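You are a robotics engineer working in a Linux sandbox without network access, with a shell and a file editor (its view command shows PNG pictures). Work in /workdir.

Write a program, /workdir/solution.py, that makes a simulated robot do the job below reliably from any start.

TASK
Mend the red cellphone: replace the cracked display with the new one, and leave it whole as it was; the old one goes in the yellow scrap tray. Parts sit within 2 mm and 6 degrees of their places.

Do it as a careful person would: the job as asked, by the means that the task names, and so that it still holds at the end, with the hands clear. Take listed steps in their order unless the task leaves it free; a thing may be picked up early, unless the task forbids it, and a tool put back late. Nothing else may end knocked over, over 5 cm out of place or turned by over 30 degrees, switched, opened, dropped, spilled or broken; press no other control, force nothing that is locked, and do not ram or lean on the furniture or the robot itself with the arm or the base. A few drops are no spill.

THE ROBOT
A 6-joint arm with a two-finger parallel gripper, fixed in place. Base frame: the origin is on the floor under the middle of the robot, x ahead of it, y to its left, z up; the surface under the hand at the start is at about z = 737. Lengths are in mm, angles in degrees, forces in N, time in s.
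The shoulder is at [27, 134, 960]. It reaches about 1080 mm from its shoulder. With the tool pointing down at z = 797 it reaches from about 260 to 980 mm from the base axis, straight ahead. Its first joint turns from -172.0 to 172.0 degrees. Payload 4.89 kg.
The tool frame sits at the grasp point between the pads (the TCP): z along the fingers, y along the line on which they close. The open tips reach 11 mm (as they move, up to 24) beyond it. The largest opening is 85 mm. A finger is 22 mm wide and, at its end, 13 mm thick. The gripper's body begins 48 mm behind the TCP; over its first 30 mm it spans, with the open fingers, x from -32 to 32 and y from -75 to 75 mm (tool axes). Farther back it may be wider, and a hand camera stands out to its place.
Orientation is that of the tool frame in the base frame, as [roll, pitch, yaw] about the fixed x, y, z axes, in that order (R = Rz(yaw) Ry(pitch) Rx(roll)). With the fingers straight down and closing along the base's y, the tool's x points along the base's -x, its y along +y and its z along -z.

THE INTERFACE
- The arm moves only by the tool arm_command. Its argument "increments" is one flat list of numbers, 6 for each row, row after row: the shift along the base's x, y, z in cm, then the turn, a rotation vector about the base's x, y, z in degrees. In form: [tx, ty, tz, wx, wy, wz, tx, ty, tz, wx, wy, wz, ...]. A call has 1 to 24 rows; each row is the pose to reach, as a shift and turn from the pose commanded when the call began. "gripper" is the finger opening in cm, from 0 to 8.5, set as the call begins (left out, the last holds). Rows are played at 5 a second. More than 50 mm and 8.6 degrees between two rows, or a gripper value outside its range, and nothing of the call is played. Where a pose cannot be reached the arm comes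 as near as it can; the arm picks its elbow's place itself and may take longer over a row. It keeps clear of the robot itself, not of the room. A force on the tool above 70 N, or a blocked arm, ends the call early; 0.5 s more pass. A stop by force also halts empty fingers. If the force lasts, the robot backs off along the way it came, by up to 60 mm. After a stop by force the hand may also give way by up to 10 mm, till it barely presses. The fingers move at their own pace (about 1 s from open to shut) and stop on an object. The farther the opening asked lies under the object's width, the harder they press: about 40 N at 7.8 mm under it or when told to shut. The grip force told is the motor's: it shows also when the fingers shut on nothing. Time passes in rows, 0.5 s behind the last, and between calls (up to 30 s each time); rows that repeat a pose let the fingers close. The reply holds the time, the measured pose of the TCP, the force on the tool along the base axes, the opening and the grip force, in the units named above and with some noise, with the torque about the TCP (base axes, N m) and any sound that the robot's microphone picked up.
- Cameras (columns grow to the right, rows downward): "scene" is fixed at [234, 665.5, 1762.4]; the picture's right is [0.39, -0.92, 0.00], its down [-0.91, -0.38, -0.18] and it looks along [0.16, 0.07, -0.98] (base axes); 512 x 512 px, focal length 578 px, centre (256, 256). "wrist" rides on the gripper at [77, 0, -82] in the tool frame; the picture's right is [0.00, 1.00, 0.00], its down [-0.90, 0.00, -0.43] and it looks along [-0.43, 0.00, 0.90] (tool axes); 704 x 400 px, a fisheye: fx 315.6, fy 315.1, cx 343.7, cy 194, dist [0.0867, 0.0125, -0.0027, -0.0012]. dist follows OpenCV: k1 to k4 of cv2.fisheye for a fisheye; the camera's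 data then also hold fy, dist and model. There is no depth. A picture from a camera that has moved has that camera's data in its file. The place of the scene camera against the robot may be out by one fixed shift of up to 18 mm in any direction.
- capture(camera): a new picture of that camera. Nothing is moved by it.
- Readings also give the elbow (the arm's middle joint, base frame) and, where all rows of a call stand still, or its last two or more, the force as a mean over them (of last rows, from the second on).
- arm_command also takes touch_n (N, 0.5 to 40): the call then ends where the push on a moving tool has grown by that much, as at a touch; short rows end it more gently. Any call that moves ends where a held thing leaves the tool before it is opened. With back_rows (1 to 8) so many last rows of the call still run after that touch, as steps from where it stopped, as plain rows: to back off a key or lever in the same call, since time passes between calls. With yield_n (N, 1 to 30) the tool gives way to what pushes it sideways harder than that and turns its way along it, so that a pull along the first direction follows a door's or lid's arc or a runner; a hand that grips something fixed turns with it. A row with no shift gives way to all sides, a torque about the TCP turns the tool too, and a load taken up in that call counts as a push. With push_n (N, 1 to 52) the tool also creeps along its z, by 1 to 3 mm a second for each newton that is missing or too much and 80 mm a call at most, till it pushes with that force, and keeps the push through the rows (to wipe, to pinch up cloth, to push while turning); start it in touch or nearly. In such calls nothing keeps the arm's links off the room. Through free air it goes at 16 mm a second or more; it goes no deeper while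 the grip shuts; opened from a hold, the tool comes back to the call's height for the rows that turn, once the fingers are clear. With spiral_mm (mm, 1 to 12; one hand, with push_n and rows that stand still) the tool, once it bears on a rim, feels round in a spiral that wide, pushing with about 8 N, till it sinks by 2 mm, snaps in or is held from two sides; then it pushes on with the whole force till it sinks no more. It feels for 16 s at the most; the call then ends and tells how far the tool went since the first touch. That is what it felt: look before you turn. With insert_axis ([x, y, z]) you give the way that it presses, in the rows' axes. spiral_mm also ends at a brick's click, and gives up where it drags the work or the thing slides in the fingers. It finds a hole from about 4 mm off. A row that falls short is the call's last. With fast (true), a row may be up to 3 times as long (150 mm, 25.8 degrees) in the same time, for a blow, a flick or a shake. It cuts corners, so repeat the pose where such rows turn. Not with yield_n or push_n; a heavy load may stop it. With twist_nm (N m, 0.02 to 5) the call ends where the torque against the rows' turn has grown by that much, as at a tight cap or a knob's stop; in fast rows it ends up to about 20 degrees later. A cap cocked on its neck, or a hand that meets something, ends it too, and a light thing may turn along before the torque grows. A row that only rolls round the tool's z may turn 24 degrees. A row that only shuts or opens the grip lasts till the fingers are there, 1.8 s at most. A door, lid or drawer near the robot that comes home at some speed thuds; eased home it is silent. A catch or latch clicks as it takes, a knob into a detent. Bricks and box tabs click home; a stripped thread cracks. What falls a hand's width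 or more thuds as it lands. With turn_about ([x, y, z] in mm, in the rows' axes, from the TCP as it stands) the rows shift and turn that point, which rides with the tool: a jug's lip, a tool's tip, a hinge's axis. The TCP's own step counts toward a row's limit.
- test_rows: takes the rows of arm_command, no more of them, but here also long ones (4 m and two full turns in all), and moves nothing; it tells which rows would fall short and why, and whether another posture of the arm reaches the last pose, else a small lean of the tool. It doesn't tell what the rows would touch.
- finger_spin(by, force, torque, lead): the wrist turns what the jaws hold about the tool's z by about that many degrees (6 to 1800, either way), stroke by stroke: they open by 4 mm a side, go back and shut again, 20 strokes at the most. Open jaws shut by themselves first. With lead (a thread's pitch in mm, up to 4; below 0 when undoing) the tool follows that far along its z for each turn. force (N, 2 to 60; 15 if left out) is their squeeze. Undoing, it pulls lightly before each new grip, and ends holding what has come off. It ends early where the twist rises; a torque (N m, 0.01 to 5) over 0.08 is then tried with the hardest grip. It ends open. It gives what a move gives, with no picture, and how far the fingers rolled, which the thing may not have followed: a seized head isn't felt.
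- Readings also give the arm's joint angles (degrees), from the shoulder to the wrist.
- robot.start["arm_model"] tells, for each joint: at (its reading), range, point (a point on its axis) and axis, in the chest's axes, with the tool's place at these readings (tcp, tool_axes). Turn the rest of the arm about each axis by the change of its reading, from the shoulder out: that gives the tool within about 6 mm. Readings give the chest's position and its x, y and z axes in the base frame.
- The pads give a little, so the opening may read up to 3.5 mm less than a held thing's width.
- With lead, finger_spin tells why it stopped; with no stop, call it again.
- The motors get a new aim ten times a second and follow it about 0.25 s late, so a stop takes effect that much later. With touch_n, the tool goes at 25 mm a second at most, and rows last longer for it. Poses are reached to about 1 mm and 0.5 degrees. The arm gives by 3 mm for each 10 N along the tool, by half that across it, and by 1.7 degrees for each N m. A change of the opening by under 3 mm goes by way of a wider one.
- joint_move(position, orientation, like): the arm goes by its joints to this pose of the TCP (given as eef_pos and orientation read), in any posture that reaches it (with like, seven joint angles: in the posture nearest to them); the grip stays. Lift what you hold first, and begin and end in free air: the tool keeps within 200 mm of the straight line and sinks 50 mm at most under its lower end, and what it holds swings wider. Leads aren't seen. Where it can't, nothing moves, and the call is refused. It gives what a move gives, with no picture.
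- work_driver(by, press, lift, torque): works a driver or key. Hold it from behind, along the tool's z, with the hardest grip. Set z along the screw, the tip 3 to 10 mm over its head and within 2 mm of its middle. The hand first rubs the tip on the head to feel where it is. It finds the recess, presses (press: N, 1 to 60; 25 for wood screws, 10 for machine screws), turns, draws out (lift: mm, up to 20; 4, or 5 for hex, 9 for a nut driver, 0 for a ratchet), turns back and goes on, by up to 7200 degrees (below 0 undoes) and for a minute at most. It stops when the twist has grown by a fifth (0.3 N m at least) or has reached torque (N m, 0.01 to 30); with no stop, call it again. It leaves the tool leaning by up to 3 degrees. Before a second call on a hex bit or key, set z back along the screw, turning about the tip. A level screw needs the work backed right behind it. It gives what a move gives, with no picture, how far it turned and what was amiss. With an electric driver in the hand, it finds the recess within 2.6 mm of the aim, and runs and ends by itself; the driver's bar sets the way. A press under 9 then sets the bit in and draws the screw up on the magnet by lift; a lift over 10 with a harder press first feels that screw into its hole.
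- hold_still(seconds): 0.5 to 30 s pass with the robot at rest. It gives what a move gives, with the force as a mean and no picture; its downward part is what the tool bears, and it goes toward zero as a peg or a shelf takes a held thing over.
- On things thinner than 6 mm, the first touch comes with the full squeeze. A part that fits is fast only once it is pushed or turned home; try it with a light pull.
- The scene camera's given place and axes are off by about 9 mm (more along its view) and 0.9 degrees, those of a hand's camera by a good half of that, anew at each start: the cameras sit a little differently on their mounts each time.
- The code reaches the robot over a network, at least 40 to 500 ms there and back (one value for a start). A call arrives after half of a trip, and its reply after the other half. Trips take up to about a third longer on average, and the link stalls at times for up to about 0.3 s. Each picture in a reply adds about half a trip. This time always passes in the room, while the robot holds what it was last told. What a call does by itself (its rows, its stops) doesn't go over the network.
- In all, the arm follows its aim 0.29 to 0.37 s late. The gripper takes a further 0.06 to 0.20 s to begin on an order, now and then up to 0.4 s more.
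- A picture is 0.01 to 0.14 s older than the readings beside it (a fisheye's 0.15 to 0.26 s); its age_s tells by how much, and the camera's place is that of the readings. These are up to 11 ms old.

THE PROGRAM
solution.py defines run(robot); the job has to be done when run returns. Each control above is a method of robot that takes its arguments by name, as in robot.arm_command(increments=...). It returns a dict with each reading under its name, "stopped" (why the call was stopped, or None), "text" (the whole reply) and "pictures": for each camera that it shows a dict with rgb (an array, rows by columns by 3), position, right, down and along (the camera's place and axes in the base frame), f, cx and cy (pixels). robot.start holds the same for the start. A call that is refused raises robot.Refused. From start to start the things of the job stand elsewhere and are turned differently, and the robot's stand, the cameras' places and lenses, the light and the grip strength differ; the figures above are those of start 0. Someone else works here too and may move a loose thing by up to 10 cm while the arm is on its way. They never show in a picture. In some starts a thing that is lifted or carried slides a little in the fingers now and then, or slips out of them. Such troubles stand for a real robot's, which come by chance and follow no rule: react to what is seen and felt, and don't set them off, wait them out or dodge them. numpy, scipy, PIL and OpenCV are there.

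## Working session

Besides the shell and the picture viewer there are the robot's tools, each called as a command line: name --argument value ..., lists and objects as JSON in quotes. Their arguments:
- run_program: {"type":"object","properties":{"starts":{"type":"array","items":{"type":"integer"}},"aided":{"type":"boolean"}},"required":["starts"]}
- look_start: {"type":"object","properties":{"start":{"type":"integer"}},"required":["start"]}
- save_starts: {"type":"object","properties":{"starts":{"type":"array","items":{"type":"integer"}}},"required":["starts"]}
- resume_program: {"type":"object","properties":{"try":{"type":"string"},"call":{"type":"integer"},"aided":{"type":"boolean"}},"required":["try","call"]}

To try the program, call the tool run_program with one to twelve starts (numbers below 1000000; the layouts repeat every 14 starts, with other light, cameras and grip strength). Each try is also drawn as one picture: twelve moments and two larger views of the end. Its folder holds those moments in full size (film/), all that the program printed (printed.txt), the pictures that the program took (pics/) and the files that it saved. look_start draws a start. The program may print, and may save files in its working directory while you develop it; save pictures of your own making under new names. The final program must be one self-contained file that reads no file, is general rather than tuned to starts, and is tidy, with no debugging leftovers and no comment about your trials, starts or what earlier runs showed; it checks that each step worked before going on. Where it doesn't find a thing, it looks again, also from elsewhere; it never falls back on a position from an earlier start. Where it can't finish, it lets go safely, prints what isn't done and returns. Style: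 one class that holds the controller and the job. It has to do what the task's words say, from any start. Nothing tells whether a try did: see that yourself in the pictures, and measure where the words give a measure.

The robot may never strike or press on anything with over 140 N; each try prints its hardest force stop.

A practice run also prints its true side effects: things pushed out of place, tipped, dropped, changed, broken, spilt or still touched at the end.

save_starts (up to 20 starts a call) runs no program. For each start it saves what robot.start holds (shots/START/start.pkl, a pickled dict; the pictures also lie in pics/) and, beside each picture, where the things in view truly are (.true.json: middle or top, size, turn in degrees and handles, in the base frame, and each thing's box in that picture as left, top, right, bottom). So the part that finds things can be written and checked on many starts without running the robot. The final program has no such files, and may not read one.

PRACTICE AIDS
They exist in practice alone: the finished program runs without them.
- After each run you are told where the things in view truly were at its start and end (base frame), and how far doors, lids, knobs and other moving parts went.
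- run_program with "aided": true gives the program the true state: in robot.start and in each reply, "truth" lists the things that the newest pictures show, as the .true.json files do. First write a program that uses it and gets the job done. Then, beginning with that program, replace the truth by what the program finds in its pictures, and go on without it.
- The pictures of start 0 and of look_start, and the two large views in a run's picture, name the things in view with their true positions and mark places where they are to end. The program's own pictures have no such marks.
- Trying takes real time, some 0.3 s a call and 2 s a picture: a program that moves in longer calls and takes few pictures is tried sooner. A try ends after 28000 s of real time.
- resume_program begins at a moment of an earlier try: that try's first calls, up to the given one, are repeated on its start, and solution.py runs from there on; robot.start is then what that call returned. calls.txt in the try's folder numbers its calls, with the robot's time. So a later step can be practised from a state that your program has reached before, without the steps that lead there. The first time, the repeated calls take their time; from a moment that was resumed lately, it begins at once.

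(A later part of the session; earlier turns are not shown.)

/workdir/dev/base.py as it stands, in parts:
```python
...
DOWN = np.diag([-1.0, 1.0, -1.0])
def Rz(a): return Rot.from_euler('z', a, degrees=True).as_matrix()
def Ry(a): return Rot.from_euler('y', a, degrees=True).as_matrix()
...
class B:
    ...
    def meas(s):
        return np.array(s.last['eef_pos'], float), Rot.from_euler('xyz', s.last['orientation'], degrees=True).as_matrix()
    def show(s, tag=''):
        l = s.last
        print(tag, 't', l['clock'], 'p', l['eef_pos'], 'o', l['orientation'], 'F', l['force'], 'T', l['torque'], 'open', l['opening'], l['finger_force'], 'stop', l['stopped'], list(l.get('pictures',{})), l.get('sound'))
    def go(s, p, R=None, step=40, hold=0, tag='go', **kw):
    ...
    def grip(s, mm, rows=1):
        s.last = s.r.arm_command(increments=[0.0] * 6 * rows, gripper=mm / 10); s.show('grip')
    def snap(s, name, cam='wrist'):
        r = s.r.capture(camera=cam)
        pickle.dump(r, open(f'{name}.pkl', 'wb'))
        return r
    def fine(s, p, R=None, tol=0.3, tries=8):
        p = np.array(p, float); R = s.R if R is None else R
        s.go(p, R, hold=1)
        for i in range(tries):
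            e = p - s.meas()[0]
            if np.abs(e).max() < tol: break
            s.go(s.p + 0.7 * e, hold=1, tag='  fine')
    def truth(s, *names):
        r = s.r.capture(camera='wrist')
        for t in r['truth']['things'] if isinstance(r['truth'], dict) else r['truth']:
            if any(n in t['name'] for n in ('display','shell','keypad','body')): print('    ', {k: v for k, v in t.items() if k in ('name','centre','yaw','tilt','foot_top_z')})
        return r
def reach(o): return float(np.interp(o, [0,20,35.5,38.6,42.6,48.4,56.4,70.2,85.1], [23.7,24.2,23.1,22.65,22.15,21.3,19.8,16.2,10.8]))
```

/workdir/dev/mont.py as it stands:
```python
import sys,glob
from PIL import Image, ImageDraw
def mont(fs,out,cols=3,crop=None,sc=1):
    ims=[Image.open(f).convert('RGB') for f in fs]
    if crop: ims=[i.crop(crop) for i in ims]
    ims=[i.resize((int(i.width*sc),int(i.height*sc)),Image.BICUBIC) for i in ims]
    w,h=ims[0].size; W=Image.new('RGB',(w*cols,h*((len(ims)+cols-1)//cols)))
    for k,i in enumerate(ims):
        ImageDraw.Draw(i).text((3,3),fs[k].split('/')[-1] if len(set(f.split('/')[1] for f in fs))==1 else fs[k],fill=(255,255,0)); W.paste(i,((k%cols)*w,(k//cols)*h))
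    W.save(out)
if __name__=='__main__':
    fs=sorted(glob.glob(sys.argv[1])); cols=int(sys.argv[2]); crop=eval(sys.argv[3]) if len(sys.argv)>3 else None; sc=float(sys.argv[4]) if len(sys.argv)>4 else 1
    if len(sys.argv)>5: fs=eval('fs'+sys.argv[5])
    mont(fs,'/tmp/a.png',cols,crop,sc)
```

View /tmp/a.png

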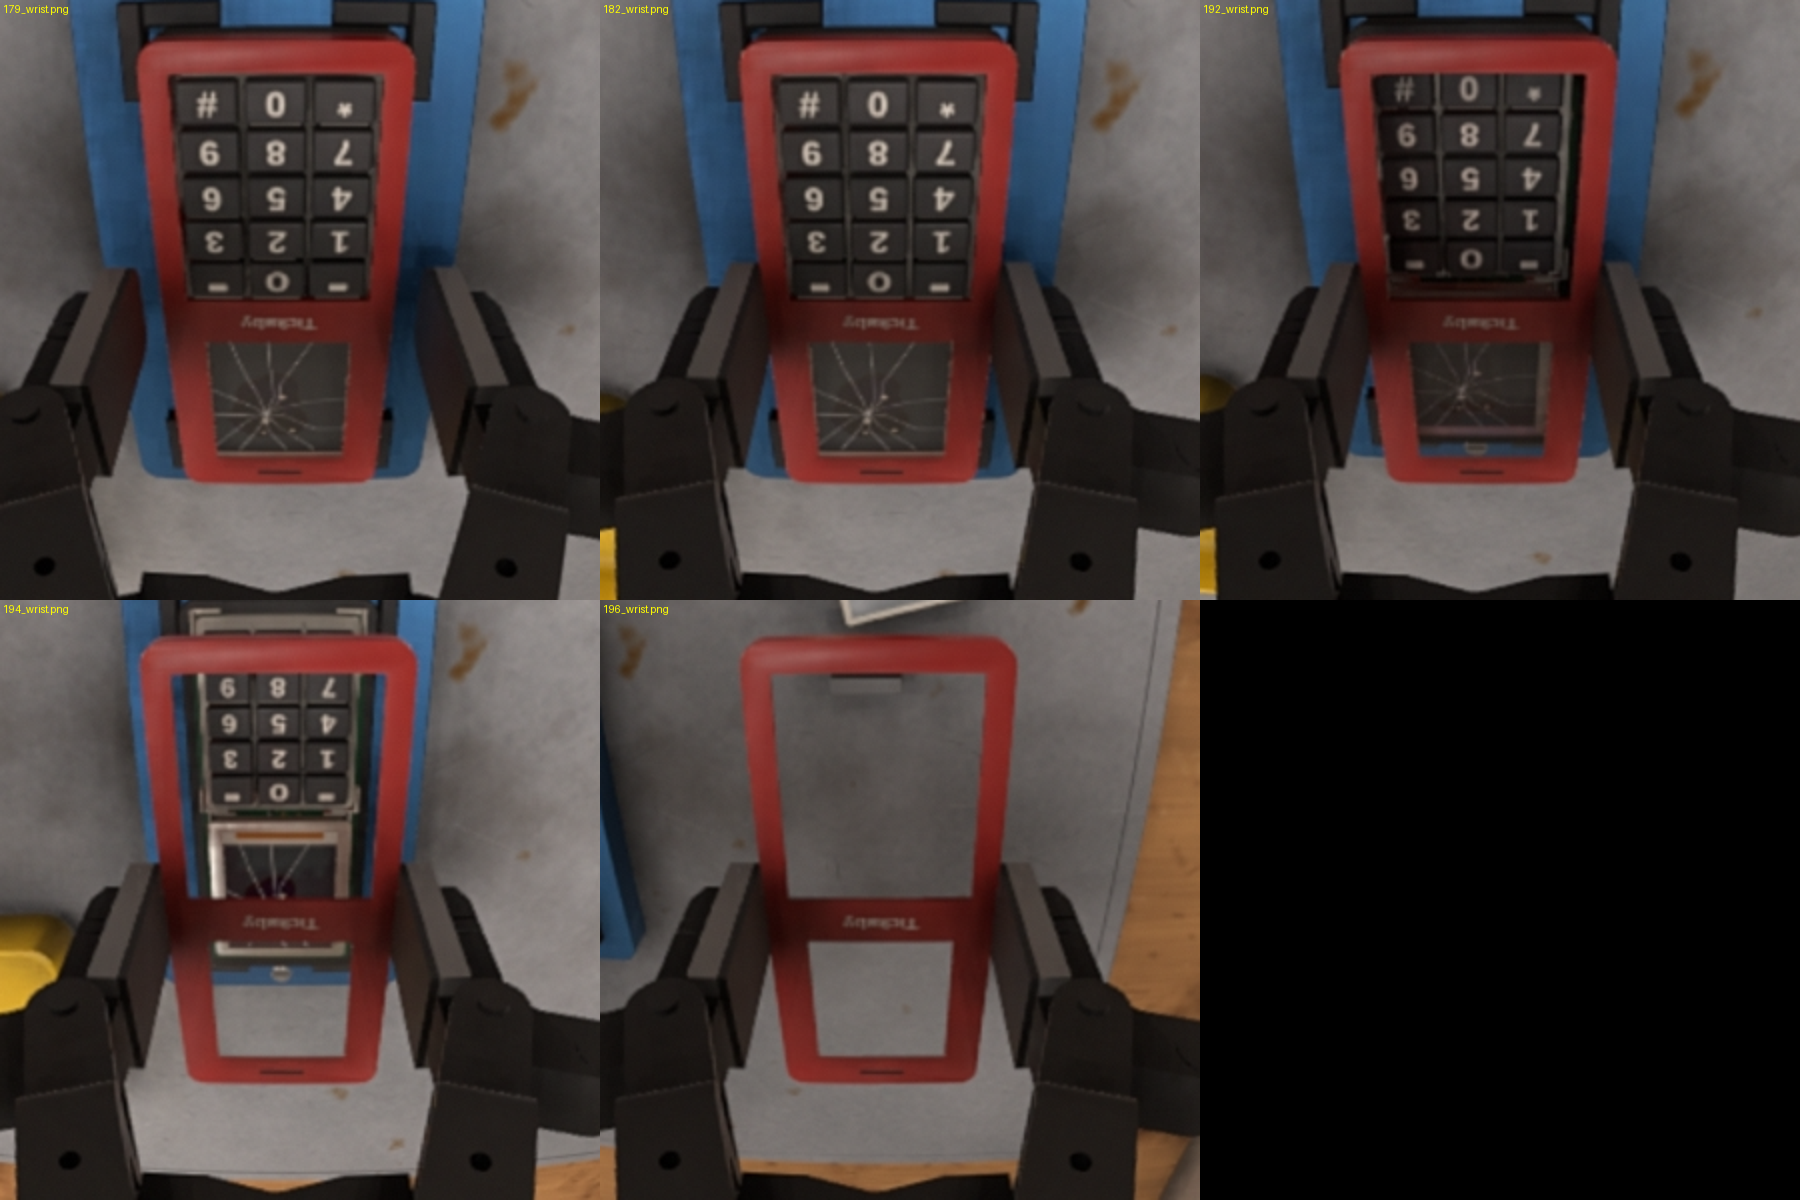

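```bash
cd /workdir; sed -i "s/if any(n in t\['name'\] for n in ('display','shell','keypad','body')): print('    ', {k: v for k, v in t.items() if k in ('name','centre','yaw','tilt','foot_top_z')})/if any(n in t['name'] for n in names or ('display','shell','keypad')): print('    ', t['name'], t['centre'], t['yaw'], t['tilt'], t['foot_top_z'])/; s/list(l.get('pictures',{})), l.get('sound'))/l.get('heard',''), l.get('mean force',''))/; s/'stop', l\['stopped'\]/'stop', (l['stopped'] or '')[:60]/" dev/base.py; cat dev/base.py > solution.py; cat >> solution.py <<'EOF'
def run(robot):
    b = B(robot)
    b.go([350,700,900], DOWN, hold=1, gripper=5.8)
    b.go([350,700,800], DOWN, hold=1)
    b.fine([350,700,759.8+reach(47)],tol=0.6)
    b.grip(42,3)
    b.go(b.p+[0,0,30],step=3,hold=2); print(b.last.keys())
    b.go([480,780,800],step=20,hold=2); b.truth('shell')
    b.go([480,780,765],step=20,hold=2)
    b.go([480,780,750],step=1.5,touch_n=2)
    b.grip(58,2)
    b.go([480,780,800],hold=2); b.truth('shell')
    b.go([350,700,810],hold=2); b.snap('a0')
    b.go([415,700,782],hold=2,gripper=8.5); b.snap('a1')
    b.go([375,700,800],Rz(90)@DOWN,hold=2); b.snap('a2')
    b.go([375,720,782],Rz(90)@Ry(-30)@DOWN,hold=2); b.snap('a3')
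    b.go([375,700,830],Rz(90)@DOWN,hold=2)
    b.go([375,700,830],Rz(-90)@DOWN,hold=2)
    b.go([375,670,785],Rz(-90)@DOWN,hold=2); b.snap('a4')
    b.go([375,700,830],DOWN,hold=2)
    b.go([440,700,785],Ry(20)@DOWN,hold=2); b.snap('a5')
    b.go([375,700,830],DOWN,hold=2)
EOF
```

```text
(no output)
```

run_program --starts '[0]' --aided true

```text
start 0: the program ran to its end; ended at 50 s after 30 calls; force stops 0; side effects: none; picture: runs/006_start0/film.png
truly, at the start (base frame, mm): keypad middle [323.0, 700.0, 762.0], turned -90.0 degrees; new display middle [278.0, 832.0, 743.0], turned -77.0 degrees; cellphone body middle [350.0, 700.0, 756.0], turned -90.0 degrees; display bezel middle [375.0, 700.0, 761.0], turned -90.0 degrees; red front shell middle [350.0, 700.0, 762.0], turned -90.0 degrees; cracked display middle [375.0, 700.0, 761.0], turned -90.0 degrees; scrap top [452.0, 572.0, 741.0], turned -85.0 degrees; orange cloth middle [349.0, 309.0, 749.0]; yellow neck ring middle [552.0, 193.0, 740.0], turned -90.0 degrees; mist pump middle [555.0, 115.0, 749.0], turned 174.0 degrees; pink cloth middle [534.0, 363.0, 752.0]; purple bottle middle [552.0, 25.0, 787.0], turned -90.0 degrees; leaflet middle [724.0, 25.0, 868.0], turned -90.0 degrees
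truly, at the end (base frame, mm): keypad middle [323.0, 700.0, 762.0], turned -90.0 degrees; new display middle [278.0, 832.0, 743.0], turned -77.0 degrees; cellphone body middle [350.0, 700.0, 756.0], turned -90.0 degrees; display bezel middle [375.0, 700.0, 761.0], turned -90.0 degrees; red front shell middle [480.0, 780.0, 740.0], turned -90.0 degrees; cracked display middle [375.0, 700.0, 761.0], turned -90.0 degrees; scrap top [452.0, 572.0, 741.0], turned -85.0 degrees; yellow scrap tray middle [452.0, 572.0, 749.0], turned -85.0 degrees; leaflet middle [765.0, 693.0, 868.0], turned -91.0 degrees; pink cloth middle [534.0, 363.0, 752.0]; orange cloth middle [349.0, 309.0, 749.0]
', "joints allow a turn about the tool's z of", 'chest position', 'chest axes', 'heard', 'truth', 'pictures'])
go t 15.4 p [479.5, 779.5, 799.9] o [-179.9, 0.0, -180.0] F [0.5, 0.0, 0.3] T [-0.01, 0.02, -0.01] open 48.2 23.3 stop   [0.16, 0.46, 0.0]
     red front shell [480.0, 779.0, 780.0] -90.0 0 [777.0, 783.0]
go t 17.0 p [478.6, 781.1, 765.9] o [-179.9, 0.0, -180.0] F [0.2, 0.0, 0.1] T [-0.04, -0.01, -0.01] open 48.2 23.6 stop   [0.21, 0.25, -0.36]
go t 19.0 p [479.2, 779.5, 759.6] o [-179.9, 0.0, -180.0] F [0.1, 0.4, 0.9] T [-0.07, 0.02, -0.02] open 48.2 23.5 stop stopped in row 7: the force on the tool changed by as much a  
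grip t 20.5 p [480.2, 779.9, 759.5] o [-179.9, 0.0, -180.0] F [-0.1, 0.2, 0.6] T [0.02, -0.02, 0.0] open 58.5 0.1 stop   [-0.08, -0.03, 0.17]
go t 22.0 p [479.8, 779.3, 800.4] o [-179.9, 0.0, -180.0] F [-0.3, 0.4, 0.7] T [0.01, 0.01, 0.01] open 58.5 0.1 stop   [-0.06, -0.23, 0.22]
     red front shell [480.0, 780.0, 740.0] -90.0 0 [737.0, 743.0]
go t 23.9 p [350.0, 700.0, 809.0] o [-179.9, 0.0, -180.0] F [-0.2, 0.2, 0.2] T [0.05, -0.01, -0.02] open 58.5 0.1 stop   [-0.96, -0.39, -0.11]
go t 25.6 p [415.2, 699.8, 780.7] o [-179.9, 0.0, -180.0] F [0.0, 0.0, -0.2] T [0.0, 0.01, 0.01] open 85.4 0.1 stop   [0.47, 0.53, 0.05]
go t 29.3 p [376.2, 701.5, 800.0] o [-180.0, 0.2, -89.9] F [-0.3, 0.2, -0.2] T [-0.01, 0.0, -0.01] open 85.4 0.1 stop   [-0.05, -0.22, 0.22]
go t 31.5 p [375.8, 720.3, 781.8] o [179.7, 30.1, -90.2] F [0.1, -0.7, 0.5] T [0.02, 0.02, -0.02] open 85.4 0.1 stop   [-0.05, 0.31, 0.6]
go t 33.7 p [374.5, 701.1, 829.8] o [179.8, 0.1, -90.1] F [0.8, -0.9, 0.6] T [0.02, 0.02, 0.01] open 85.4 0.2 stop   [0.11, -0.38, 0.28]
go t 37.0 p [375.6, 700.8, 829.8] o [179.9, 0.1, 179.9] F [-0.1, -0.2, 0.3] T [-0.03, -0.04, -0.01] open 85.4 0.0 stop   
go t 40.7 p [375.5, 700.8, 829.5] o [-180.0, 0.2, 90.1] F [-0.2, 0.5, 0.0] T [-0.01, 0.02, -0.03] open 85.4 0.2 stop   [0.08, 0.08, 0.23]
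go t 42.2 p [374.3, 669.2, 786.9] o [179.9, 0.2, 90.1] F [-0.1, 0.5, -0.2] T [0.02, 0.01, 0.01] open 85.4 0.0 stop   [0.16, -0.14, -0.4]
go t 46.0 p [374.7, 700.9, 829.5] o [-180.0, 0.0, -179.9] F [-0.6, 0.4, -1.1] T [-0.01, 0.0, -0.01] open 85.4 0.1 stop   [-0.22, 0.03, 0.04]
go t 47.7 p [439.5, 701.2, 783.3] o [-179.9, -20.0, 179.7] F [-0.1, 0.4, 0.6] T [-0.01, 0.03, 0.0] open 85.4 0.1 stop   [0.02, 0.32, -0.01]
go t 49.5 p [375.4, 700.7, 830.2] o [179.7, 0.0, 180.0] F [-0.9, -1.2, -0.9] T [0.01, 0.02, 0.01] open 85.4 0.1 stop   [0.39, -0.27, 0.3]
```

```bash
cd /workdir; python3 dev/mont.py 'runs/006_start0/pics/*wrist.png' 3 '(170,0,520,300)' 2 '[2:]'; tail -5 runs/006_start0/calls.txt
```

```text
26 42.3 s capture
27 46.0 s arm_command
28 47.7 s arm_command
29 47.7 s capture
30 49.5 s arm_command
```

View /tmp/a.png

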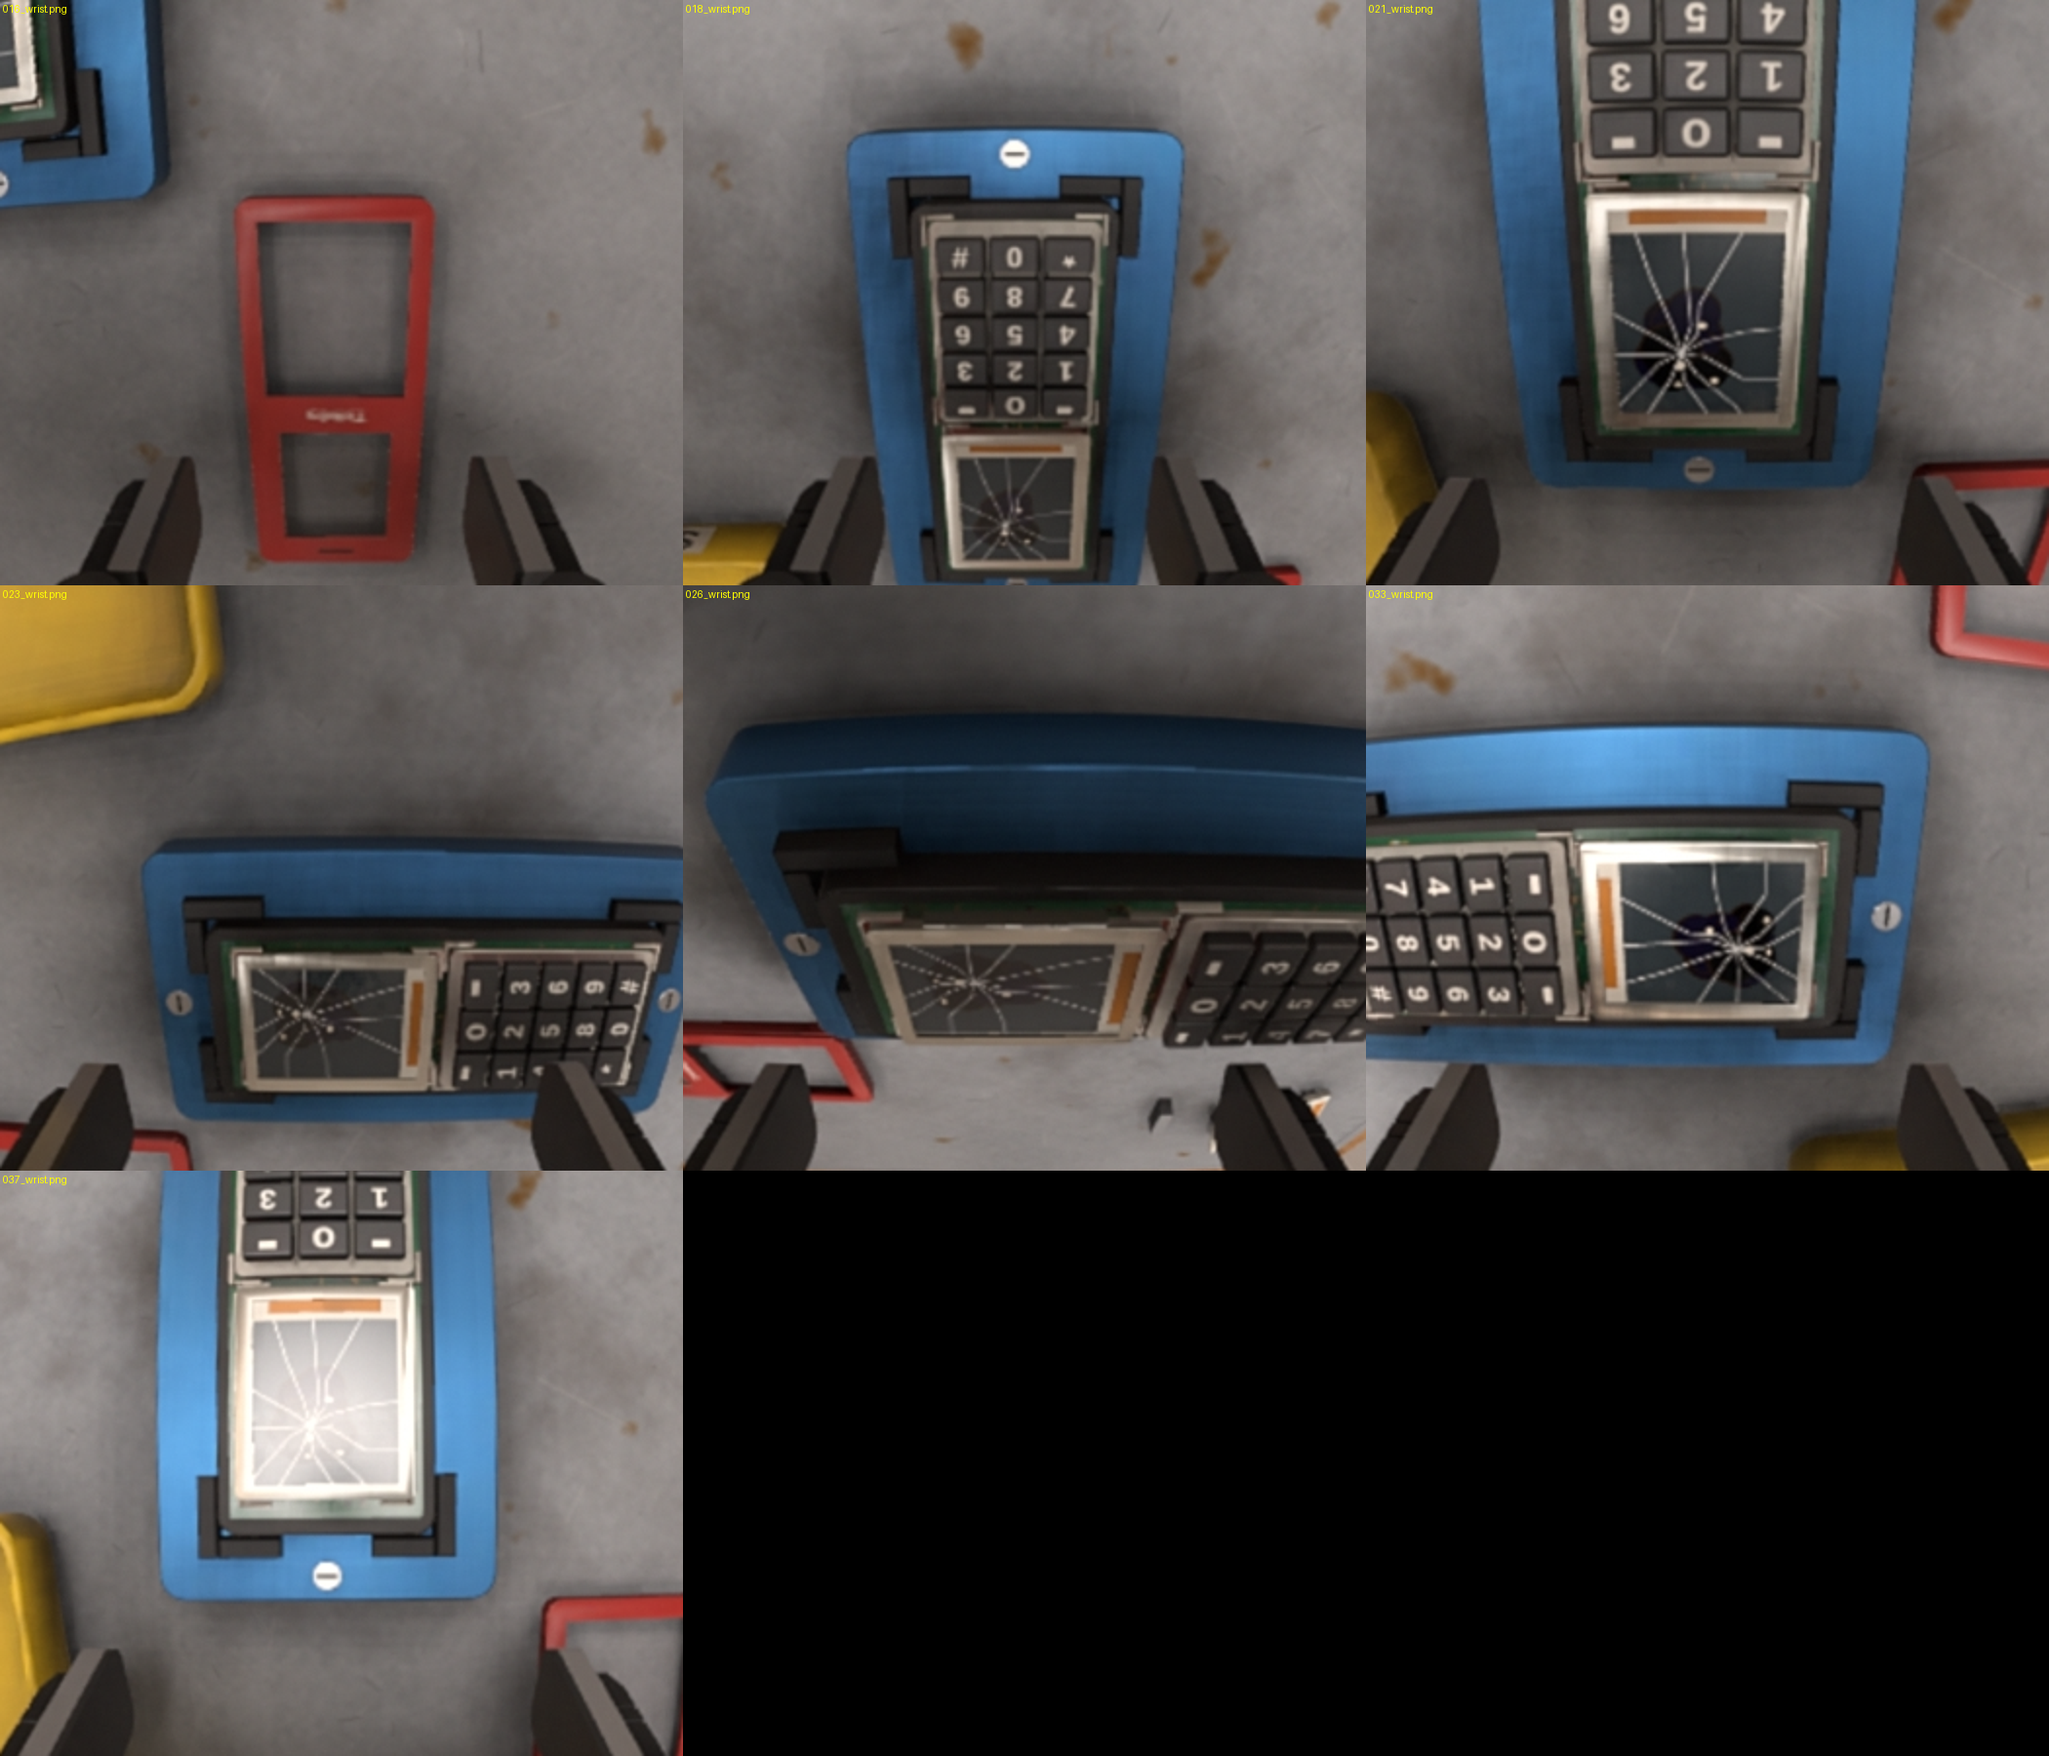

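```bash
cd /workdir; cat dev/base.py > solution.py; cat >> solution.py <<'EOF'
def run(robot):
    b = B(robot)
    b.go([375,700,800], DOWN, hold=1, gripper=4.5)
    b.fine([375,700,786],tol=0.5)
    b.go([*b.p[:2],775],step=1,touch_n=2); b.truth('bezel')
    b.grip(34,3); b.truth('bezel','cracked')
    b.go(b.p+[0,0,3],step=1,hold=2); b.truth('bezel','cracked')
    b.go(b.p+[0,0,25],step=3,hold=2); b.truth('bezel','cracked')
    b.go([260,620,800],step=20,hold=2); b.truth('bezel','cracked')
    b.go([260,620,766],step=20,hold=2)
    b.go([260,620,750],step=1.5,touch_n=2)
    b.grip(48,2)
    b.go([260,620,800],hold=2); b.truth('bezel','cracked')
    b.go([300,620,775],hold=2); b.truth('bezel','cracked')
    b.go([300,620,800],hold=2)
    b.go([415,700,790],hold=2); b.snap('a1')
    b.go([375,700,800],Rz(90)@DOWN,hold=2)
    b.go([375,720,790],Rz(90)@Ry(-30)@DOWN,hold=2); b.snap('a3')
    b.go([375,700,820],DOWN,hold=2)
EOF
```

```text
(no output)
```

resume_program --try "runs/006_start0" --call 30 --aided true

```text
start 0: the program ran to its end; ended at 88 s after 29 calls; force stops 0; side effects: none; picture: runs/007_start0/film.png
truly, at the start (base frame, mm): keypad middle [323.0, 700.0, 762.0], turned -90.0 degrees; new display middle [278.0, 832.0, 743.0], turned -77.0 degrees; cellphone body middle [350.0, 700.0, 756.0], turned -90.0 degrees; display bezel middle [375.0, 700.0, 761.0], turned -90.0 degrees; red front shell middle [350.0, 700.0, 762.0], turned -90.0 degrees; cracked display middle [375.0, 700.0, 761.0], turned -90.0 degrees; scrap top [452.0, 572.0, 741.0], turned -85.0 degrees; orange cloth middle [349.0, 309.0, 749.0]; yellow neck ring middle [552.0, 193.0, 740.0], turned -90.0 degrees; mist pump middle [555.0, 115.0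, 749.0], turned 174.0 degrees; pink cloth middle [534.0, 363.0, 752.0]; purple bottle middle [552.0, 25.0, 787.0], turned -90.0 degrees; leaflet middle [724.0, 25.0, 868.0], turned -90.0 degrees
truly, at the end (base frame, mm): keypad middle [324.0, 700.0, 762.0], turned -90.0 degrees; new display middle [278.0, 832.0, 743.0], turned -77.0 degrees; cellphone body middle [350.0, 700.0, 756.0], turned -90.0 degrees; display bezel middle [258.0, 620.0, 739.0], turned -90.0 degrees; red front shell middle [480.0, 780.0, 740.0], turned -90.0 degrees; cracked display middle [375.0, 700.0, 761.0], turned -90.0 degrees; scrap top [452.0, 572.0, 741.0], turned -85.0 degrees; yellow scrap tray middle [452.0, 572.0, 749.0], turned -85.0 degrees; pink cloth middle [534.0, 363.0, 752.0]; leaflet middle [765.0, 693.0, 868.0], turned -91.0 degrees; orange cloth middle [349.0, 309.0, 749.0]
699.7, 783.2] o [-179.7, 0.2, -179.9] F [-0.2, 0.4, 0.2] T [0.04, -0.01, 0.01] open 38.5 19.5 stop  pop [0.48, 0.26, -0.45]
     display bezel [374.0, 700.0, 762.0] -90.0 0 [760.0, 764.0]
     cracked display [375.0, 700.0, 761.0] -90.0 0 [759.0, 762.0]
go t 63.7 p [376.2, 701.0, 808.4] o [-179.7, 0.2, -179.9] F [-0.6, 0.0, 0.3] T [-0.01, 0.02, -0.01] open 38.5 19.0 stop   [0.09, 0.11, 0.19]
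     display bezel [375.0, 701.0, 787.0] -90.0 0 [785.0, 789.0]
     cracked display [375.0, 700.0, 761.0] -90.0 0 [759.0, 762.0]
go t 66.5 p [258.9, 619.8, 801.1] o [-179.7, -0.2, 180.0] F [-0.9, -0.2, 0.2] T [-0.01, 0.05, -0.01] open 38.5 19.0 stop   [-0.15, -0.67, 0.11]
     display bezel [257.0, 620.0, 780.0] -90.0 0 [778.0, 782.0]
     cracked display [375.0, 700.0, 761.0] -90.0 0 [759.0, 762.0]
go t 68.0 p [258.8, 620.1, 765.6] o [-179.7, -0.2, 180.0] F [-0.1, 0.0, 0.0] T [0.02, 0.0, 0.01] open 38.5 19.4 stop   [0.04, 0.06, 0.06]
go t 69.9 p [259.5, 620.7, 759.7] o [-179.7, -0.2, 180.0] F [-0.2, 0.2, 0.5] T [0.01, 0.03, -0.02] open 38.5 19.1 stop stopped in row 6: the force on the tool changed by as much a  
grip t 71.4 p [259.6, 620.7, 759.7] o [-179.7, -0.2, 180.0] F [-0.4, -0.3, 0.2] T [0.03, -0.01, 0.0] open 47.5 0.1 stop   [-0.07, -0.09, -0.05]
go t 72.9 p [260.7, 619.6, 800.1] o [-179.7, -0.2, 180.0] F [0.5, -0.8, 0.1] T [0.02, -0.02, 0.0] open 47.5 0.0 stop   [-0.31, -0.31, 0.01]
     display bezel [258.0, 620.0, 739.0] -90.0 0 [737.0, 741.0]
     cracked display [375.0, 700.0, 761.0] -90.0 0 [759.0, 762.0]
go t 74.5 p [301.0, 620.2, 775.0] o [-179.7, -0.2, 180.0] F [-0.6, 0.3, 0.7] T [0.0, 0.0, 0.03] open 47.5 0.1 stop   [0.26, 0.09, -0.32]
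     display bezel [258.0, 620.0, 739.0] -90.0 0 [737.0, 741.0]
     cracked display [375.0, 700.0, 761.0] -90.0 0 [759.0, 762.0]
go t 75.8 p [300.5, 622.8, 801.2] o [-179.7, -0.2, 180.0] F [0.5, 0.3, -0.9] T [0.0, -0.04, -0.01] open 47.5 0.1 stop   [-0.2, -0.31, 0.33]
go t 77.7 p [418.1, 699.5, 789.9] o [-179.6, -0.2, -180.0] F [-0.2, -0.2, -0.1] T [0.01, 0.01, 0.03] open 47.5 0.0 stop   [0.42, 0.57, 0.08]
go t 81.5 p [374.7, 699.9, 800.7] o [180.0, 0.2, -90.1] F [0.4, 0.2, 0.2] T [-0.01, -0.04, 0.03] open 47.5 0.1 stop   [-0.08, -0.26, 0.11]
go t 83.6 p [374.6, 719.3, 790.3] o [179.8, 30.3, -90.3] F [-0.6, 0.4, -1.1] T [-0.01, 0.0, -0.01] open 47.5 0.1 stop   [-0.31, 0.26, 0.51]
go t 87.6 p [375.2, 699.5, 820.0] o [180.0, 0.2, -179.9] F [-0.2, 0.8, -0.1] T [0.02, 0.0, -0.03] open 47.5 0.0 stop   [-0.21, -0.16, 0.26]
```

```bash
cd /workdir; head -24 runs/007_start0/printed.txt | cut -c1-170;  python3 dev/mont.py 'runs/007_start0/pics/*wrist.png' 3 '(220,50,470,350)' 2.4 '[-9:]'; tail -2 runs/007_start0/calls.txt
```

```text
go t 50.4 p [374.5, 700.1, 798.5] o [-179.8, 0.1, -179.9] F [-0.9, 0.0, 0.4] T [-0.01, 0.01, 0.03] open 45.5 0.2 stop   
go t 51.5 p [374.5, 700.2, 785.7] o [-179.8, 0.1, -179.9] F [-0.1, 0.2, -0.6] T [-0.03, -0.01, 0.01] open 45.5 0.0 stop   
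  fine t 52.6 p [374.5, 700.2, 785.7] o [-179.8, 0.1, -179.9] F [0.1, 0.5, 0.4] T [0.01, 0.0, -0.02] open 45.5 0.0 stop   
  fine t 53.7 p [374.5, 700.2, 785.7] o [-179.8, 0.1, -179.9] F [0.8, 0.7, 0.1] T [-0.03, 0.0, -0.02] open 45.5 0.1 stop   
  fine t 54.8 p [375.4, 699.9, 786.3] o [-179.8, 0.1, -179.9] F [0.1, 0.1, -0.1] T [0.01, 0.0, 0.0] open 45.5 0.0 stop   
go t 57.3 p [376.6, 700.2, 779.8] o [-179.8, 0.1, -179.9] F [0.8, 0.1, 0.2] T [-0.01, -0.02, 0.01] open 46.7 4.0 stop stopped in row 10: the force on the tool changed by 
     display bezel [375.0, 700.0, 761.0] -90.0 0 [759.0, 763.0]
grip t 58.9 p [376.7, 700.2, 781.9] o [-179.7, 0.2, 180.0] F [-1.1, -1.5, 3.8] T [-0.04, 0.06, -0.02] open 38.5 19.2 stop   [-0.17, -0.21, 2.82]
     display bezel [375.0, 700.0, 761.0] -90.0 0 [759.0, 763.0]
     cracked display [375.0, 700.0, 761.0] -90.0 0 [759.0, 762.0]
go t 60.7 p [375.9, 699.7, 783.2] o [-179.7, 0.2, -179.9] F [-0.2, 0.4, 0.2] T [0.04, -0.01, 0.01] open 38.5 19.5 stop  pop [0.48, 0.26, -0.45]
     display bezel [374.0, 700.0, 762.0] -90.0 0 [760.0, 764.0]
     cracked display [375.0, 700.0, 761.0] -90.0 0 [759.0, 762.0]
go t 63.7 p [376.2, 701.0, 808.4] o [-179.7, 0.2, -179.9] F [-0.6, 0.0, 0.3] T [-0.01, 0.02, -0.01] open 38.5 19.0 stop   [0.09, 0.11, 0.19]
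     display bezel [375.0, 701.0, 787.0] -90.0 0 [785.0, 789.0]
     cracked display [375.0, 700.0, 761.0] -90.0 0 [759.0, 762.0]
go t 66.5 p [258.9, 619.8, 801.1] o [-179.7, -0.2, 180.0] F [-0.9, -0.2, 0.2] T [-0.01, 0.05, -0.01] open 38.5 19.0 stop   [-0.15, -0.67, 0.11]
     display bezel [257.0, 620.0, 780.0] -90.0 0 [778.0, 782.0]
     cracked display [375.0, 700.0, 761.0] -90.0 0 [759.0, 762.0]
go t 68.0 p [258.8, 620.1, 765.6] o [-179.7, -0.2, 180.0] F [-0.1, 0.0, 0.0] T [0.02, 0.0, 0.01] open 38.5 19.4 stop   [0.04, 0.06, 0.06]
go t 69.9 p [259.5, 620.7, 759.7] o [-179.7, -0.2, 180.0] F [-0.2, 0.2, 0.5] T [0.01, 0.03, -0.02] open 38.5 19.1 stop stopped in row 6: the force on the tool changed by 
grip t 71.4 p [259.6, 620.7, 759.7] o [-179.7, -0.2, 180.0] F [-0.4, -0.3, 0.2] T [0.03, -0.01, 0.0] open 47.5 0.1 stop   [-0.07, -0.09, -0.05]
go t 72.9 p [260.7, 619.6, 800.1] o [-179.7, -0.2, 180.0] F [0.5, -0.8, 0.1] T [0.02, -0.02, 0.0] open 47.5 0.0 stop   [-0.31, -0.31, 0.01]
     display bezel [258.0, 620.0, 739.0] -90.0 0 [737.0, 741.0]
58 83.6 s capture
59 87.6 s arm_command
```

View /tmp/a.png

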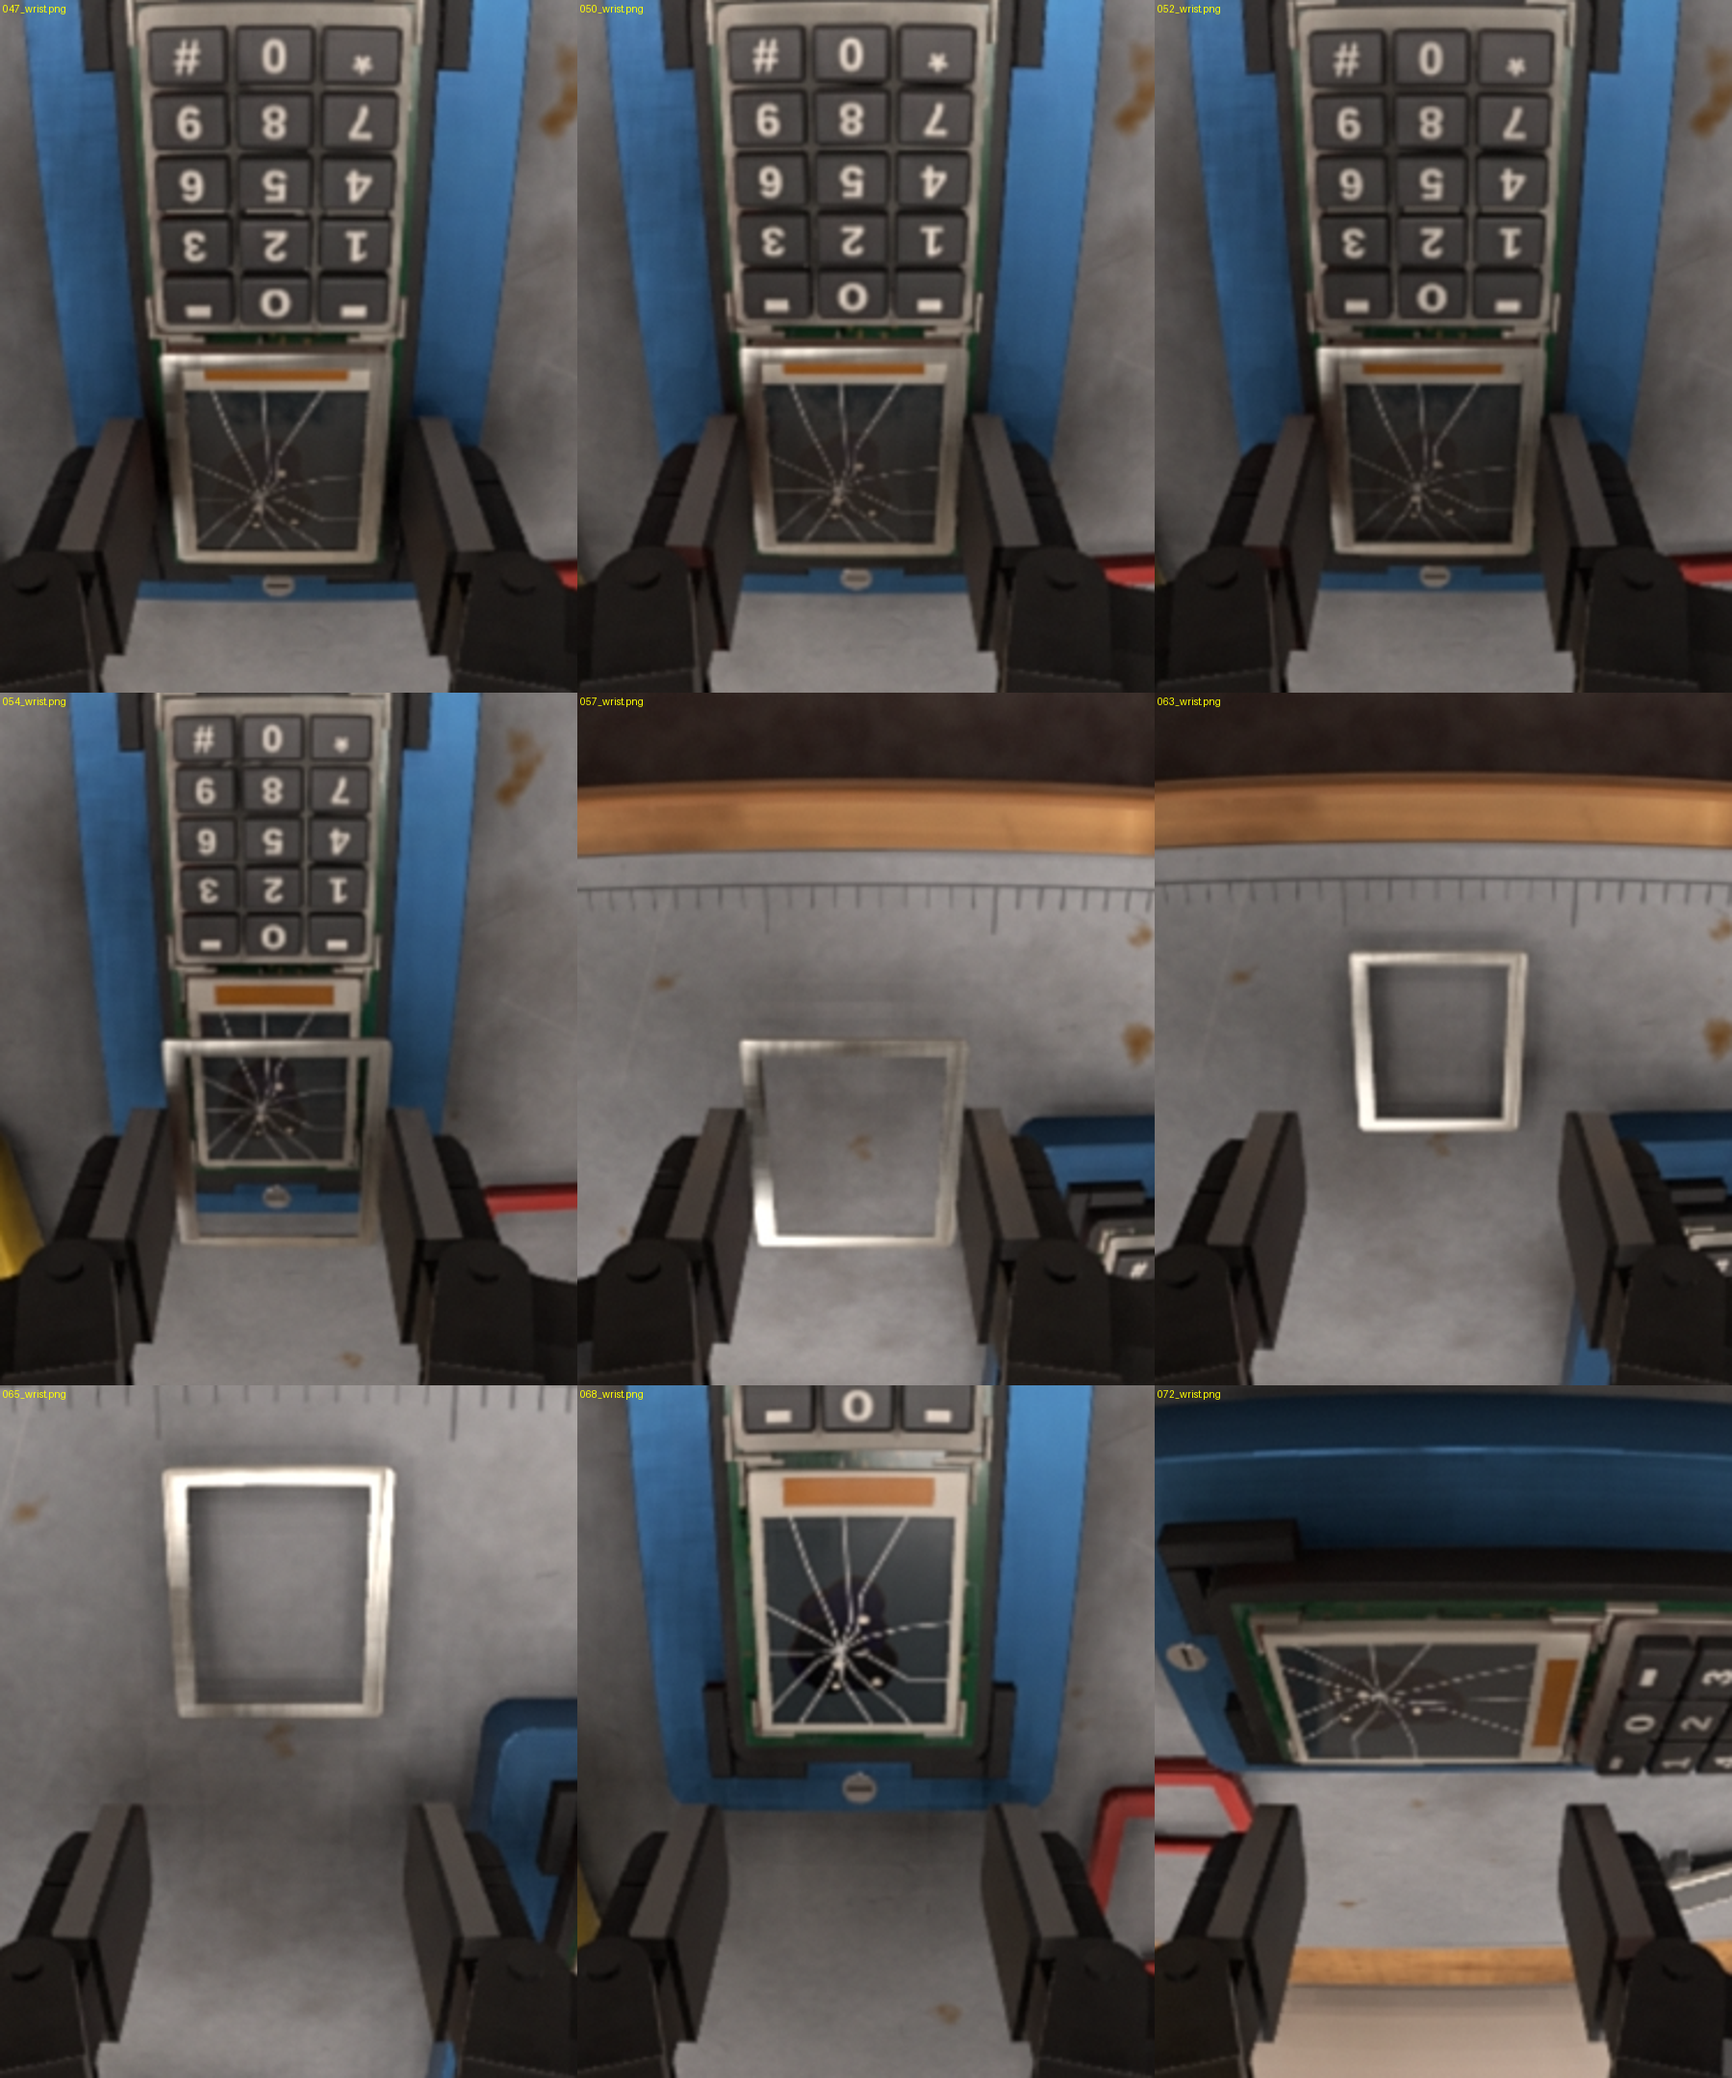

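```bash
cd /workdir; cat dev/base.py > solution.py; cat >> solution.py <<'EOF'
def run(robot):
    b = B(robot)
    b.go([375,700,800], DOWN, hold=1, gripper=4.1)
    b.fine([375,700,785],tol=0.5)
    b.go([*b.p[:2],775],step=1,touch_n=2); b.truth('cracked')
    b.grip(30,3); b.truth('cracked')
    home=b.meas()[0]
    b.go(b.p+[0,0,3],step=1,hold=2); b.truth('cracked')
    b.go(b.p+[0,0,5],step=3,hold=2); b.truth('cracked')
    for off in ((0,0),(1,0),(0,1),(2,0),(0,2),(-2,0),(0,-2),(3,0),(0,3)):
        print('OFF',off)
        b.go(home+[*off,5],hold=1)
        b.go(home+[*off,-3],step=0.7,touch_n=3); print('   d', (b.meas()[0]-home).round(1))
        b.go(b.p+[0,0,-2],step=0.7,hold=3); print('   d', (b.meas()[0]-home).round(1))
        b.go(b.p+[0,0,6],step=1.5,hold=1)
    b.truth('cracked')
EOF
```

```text
(no output)
```

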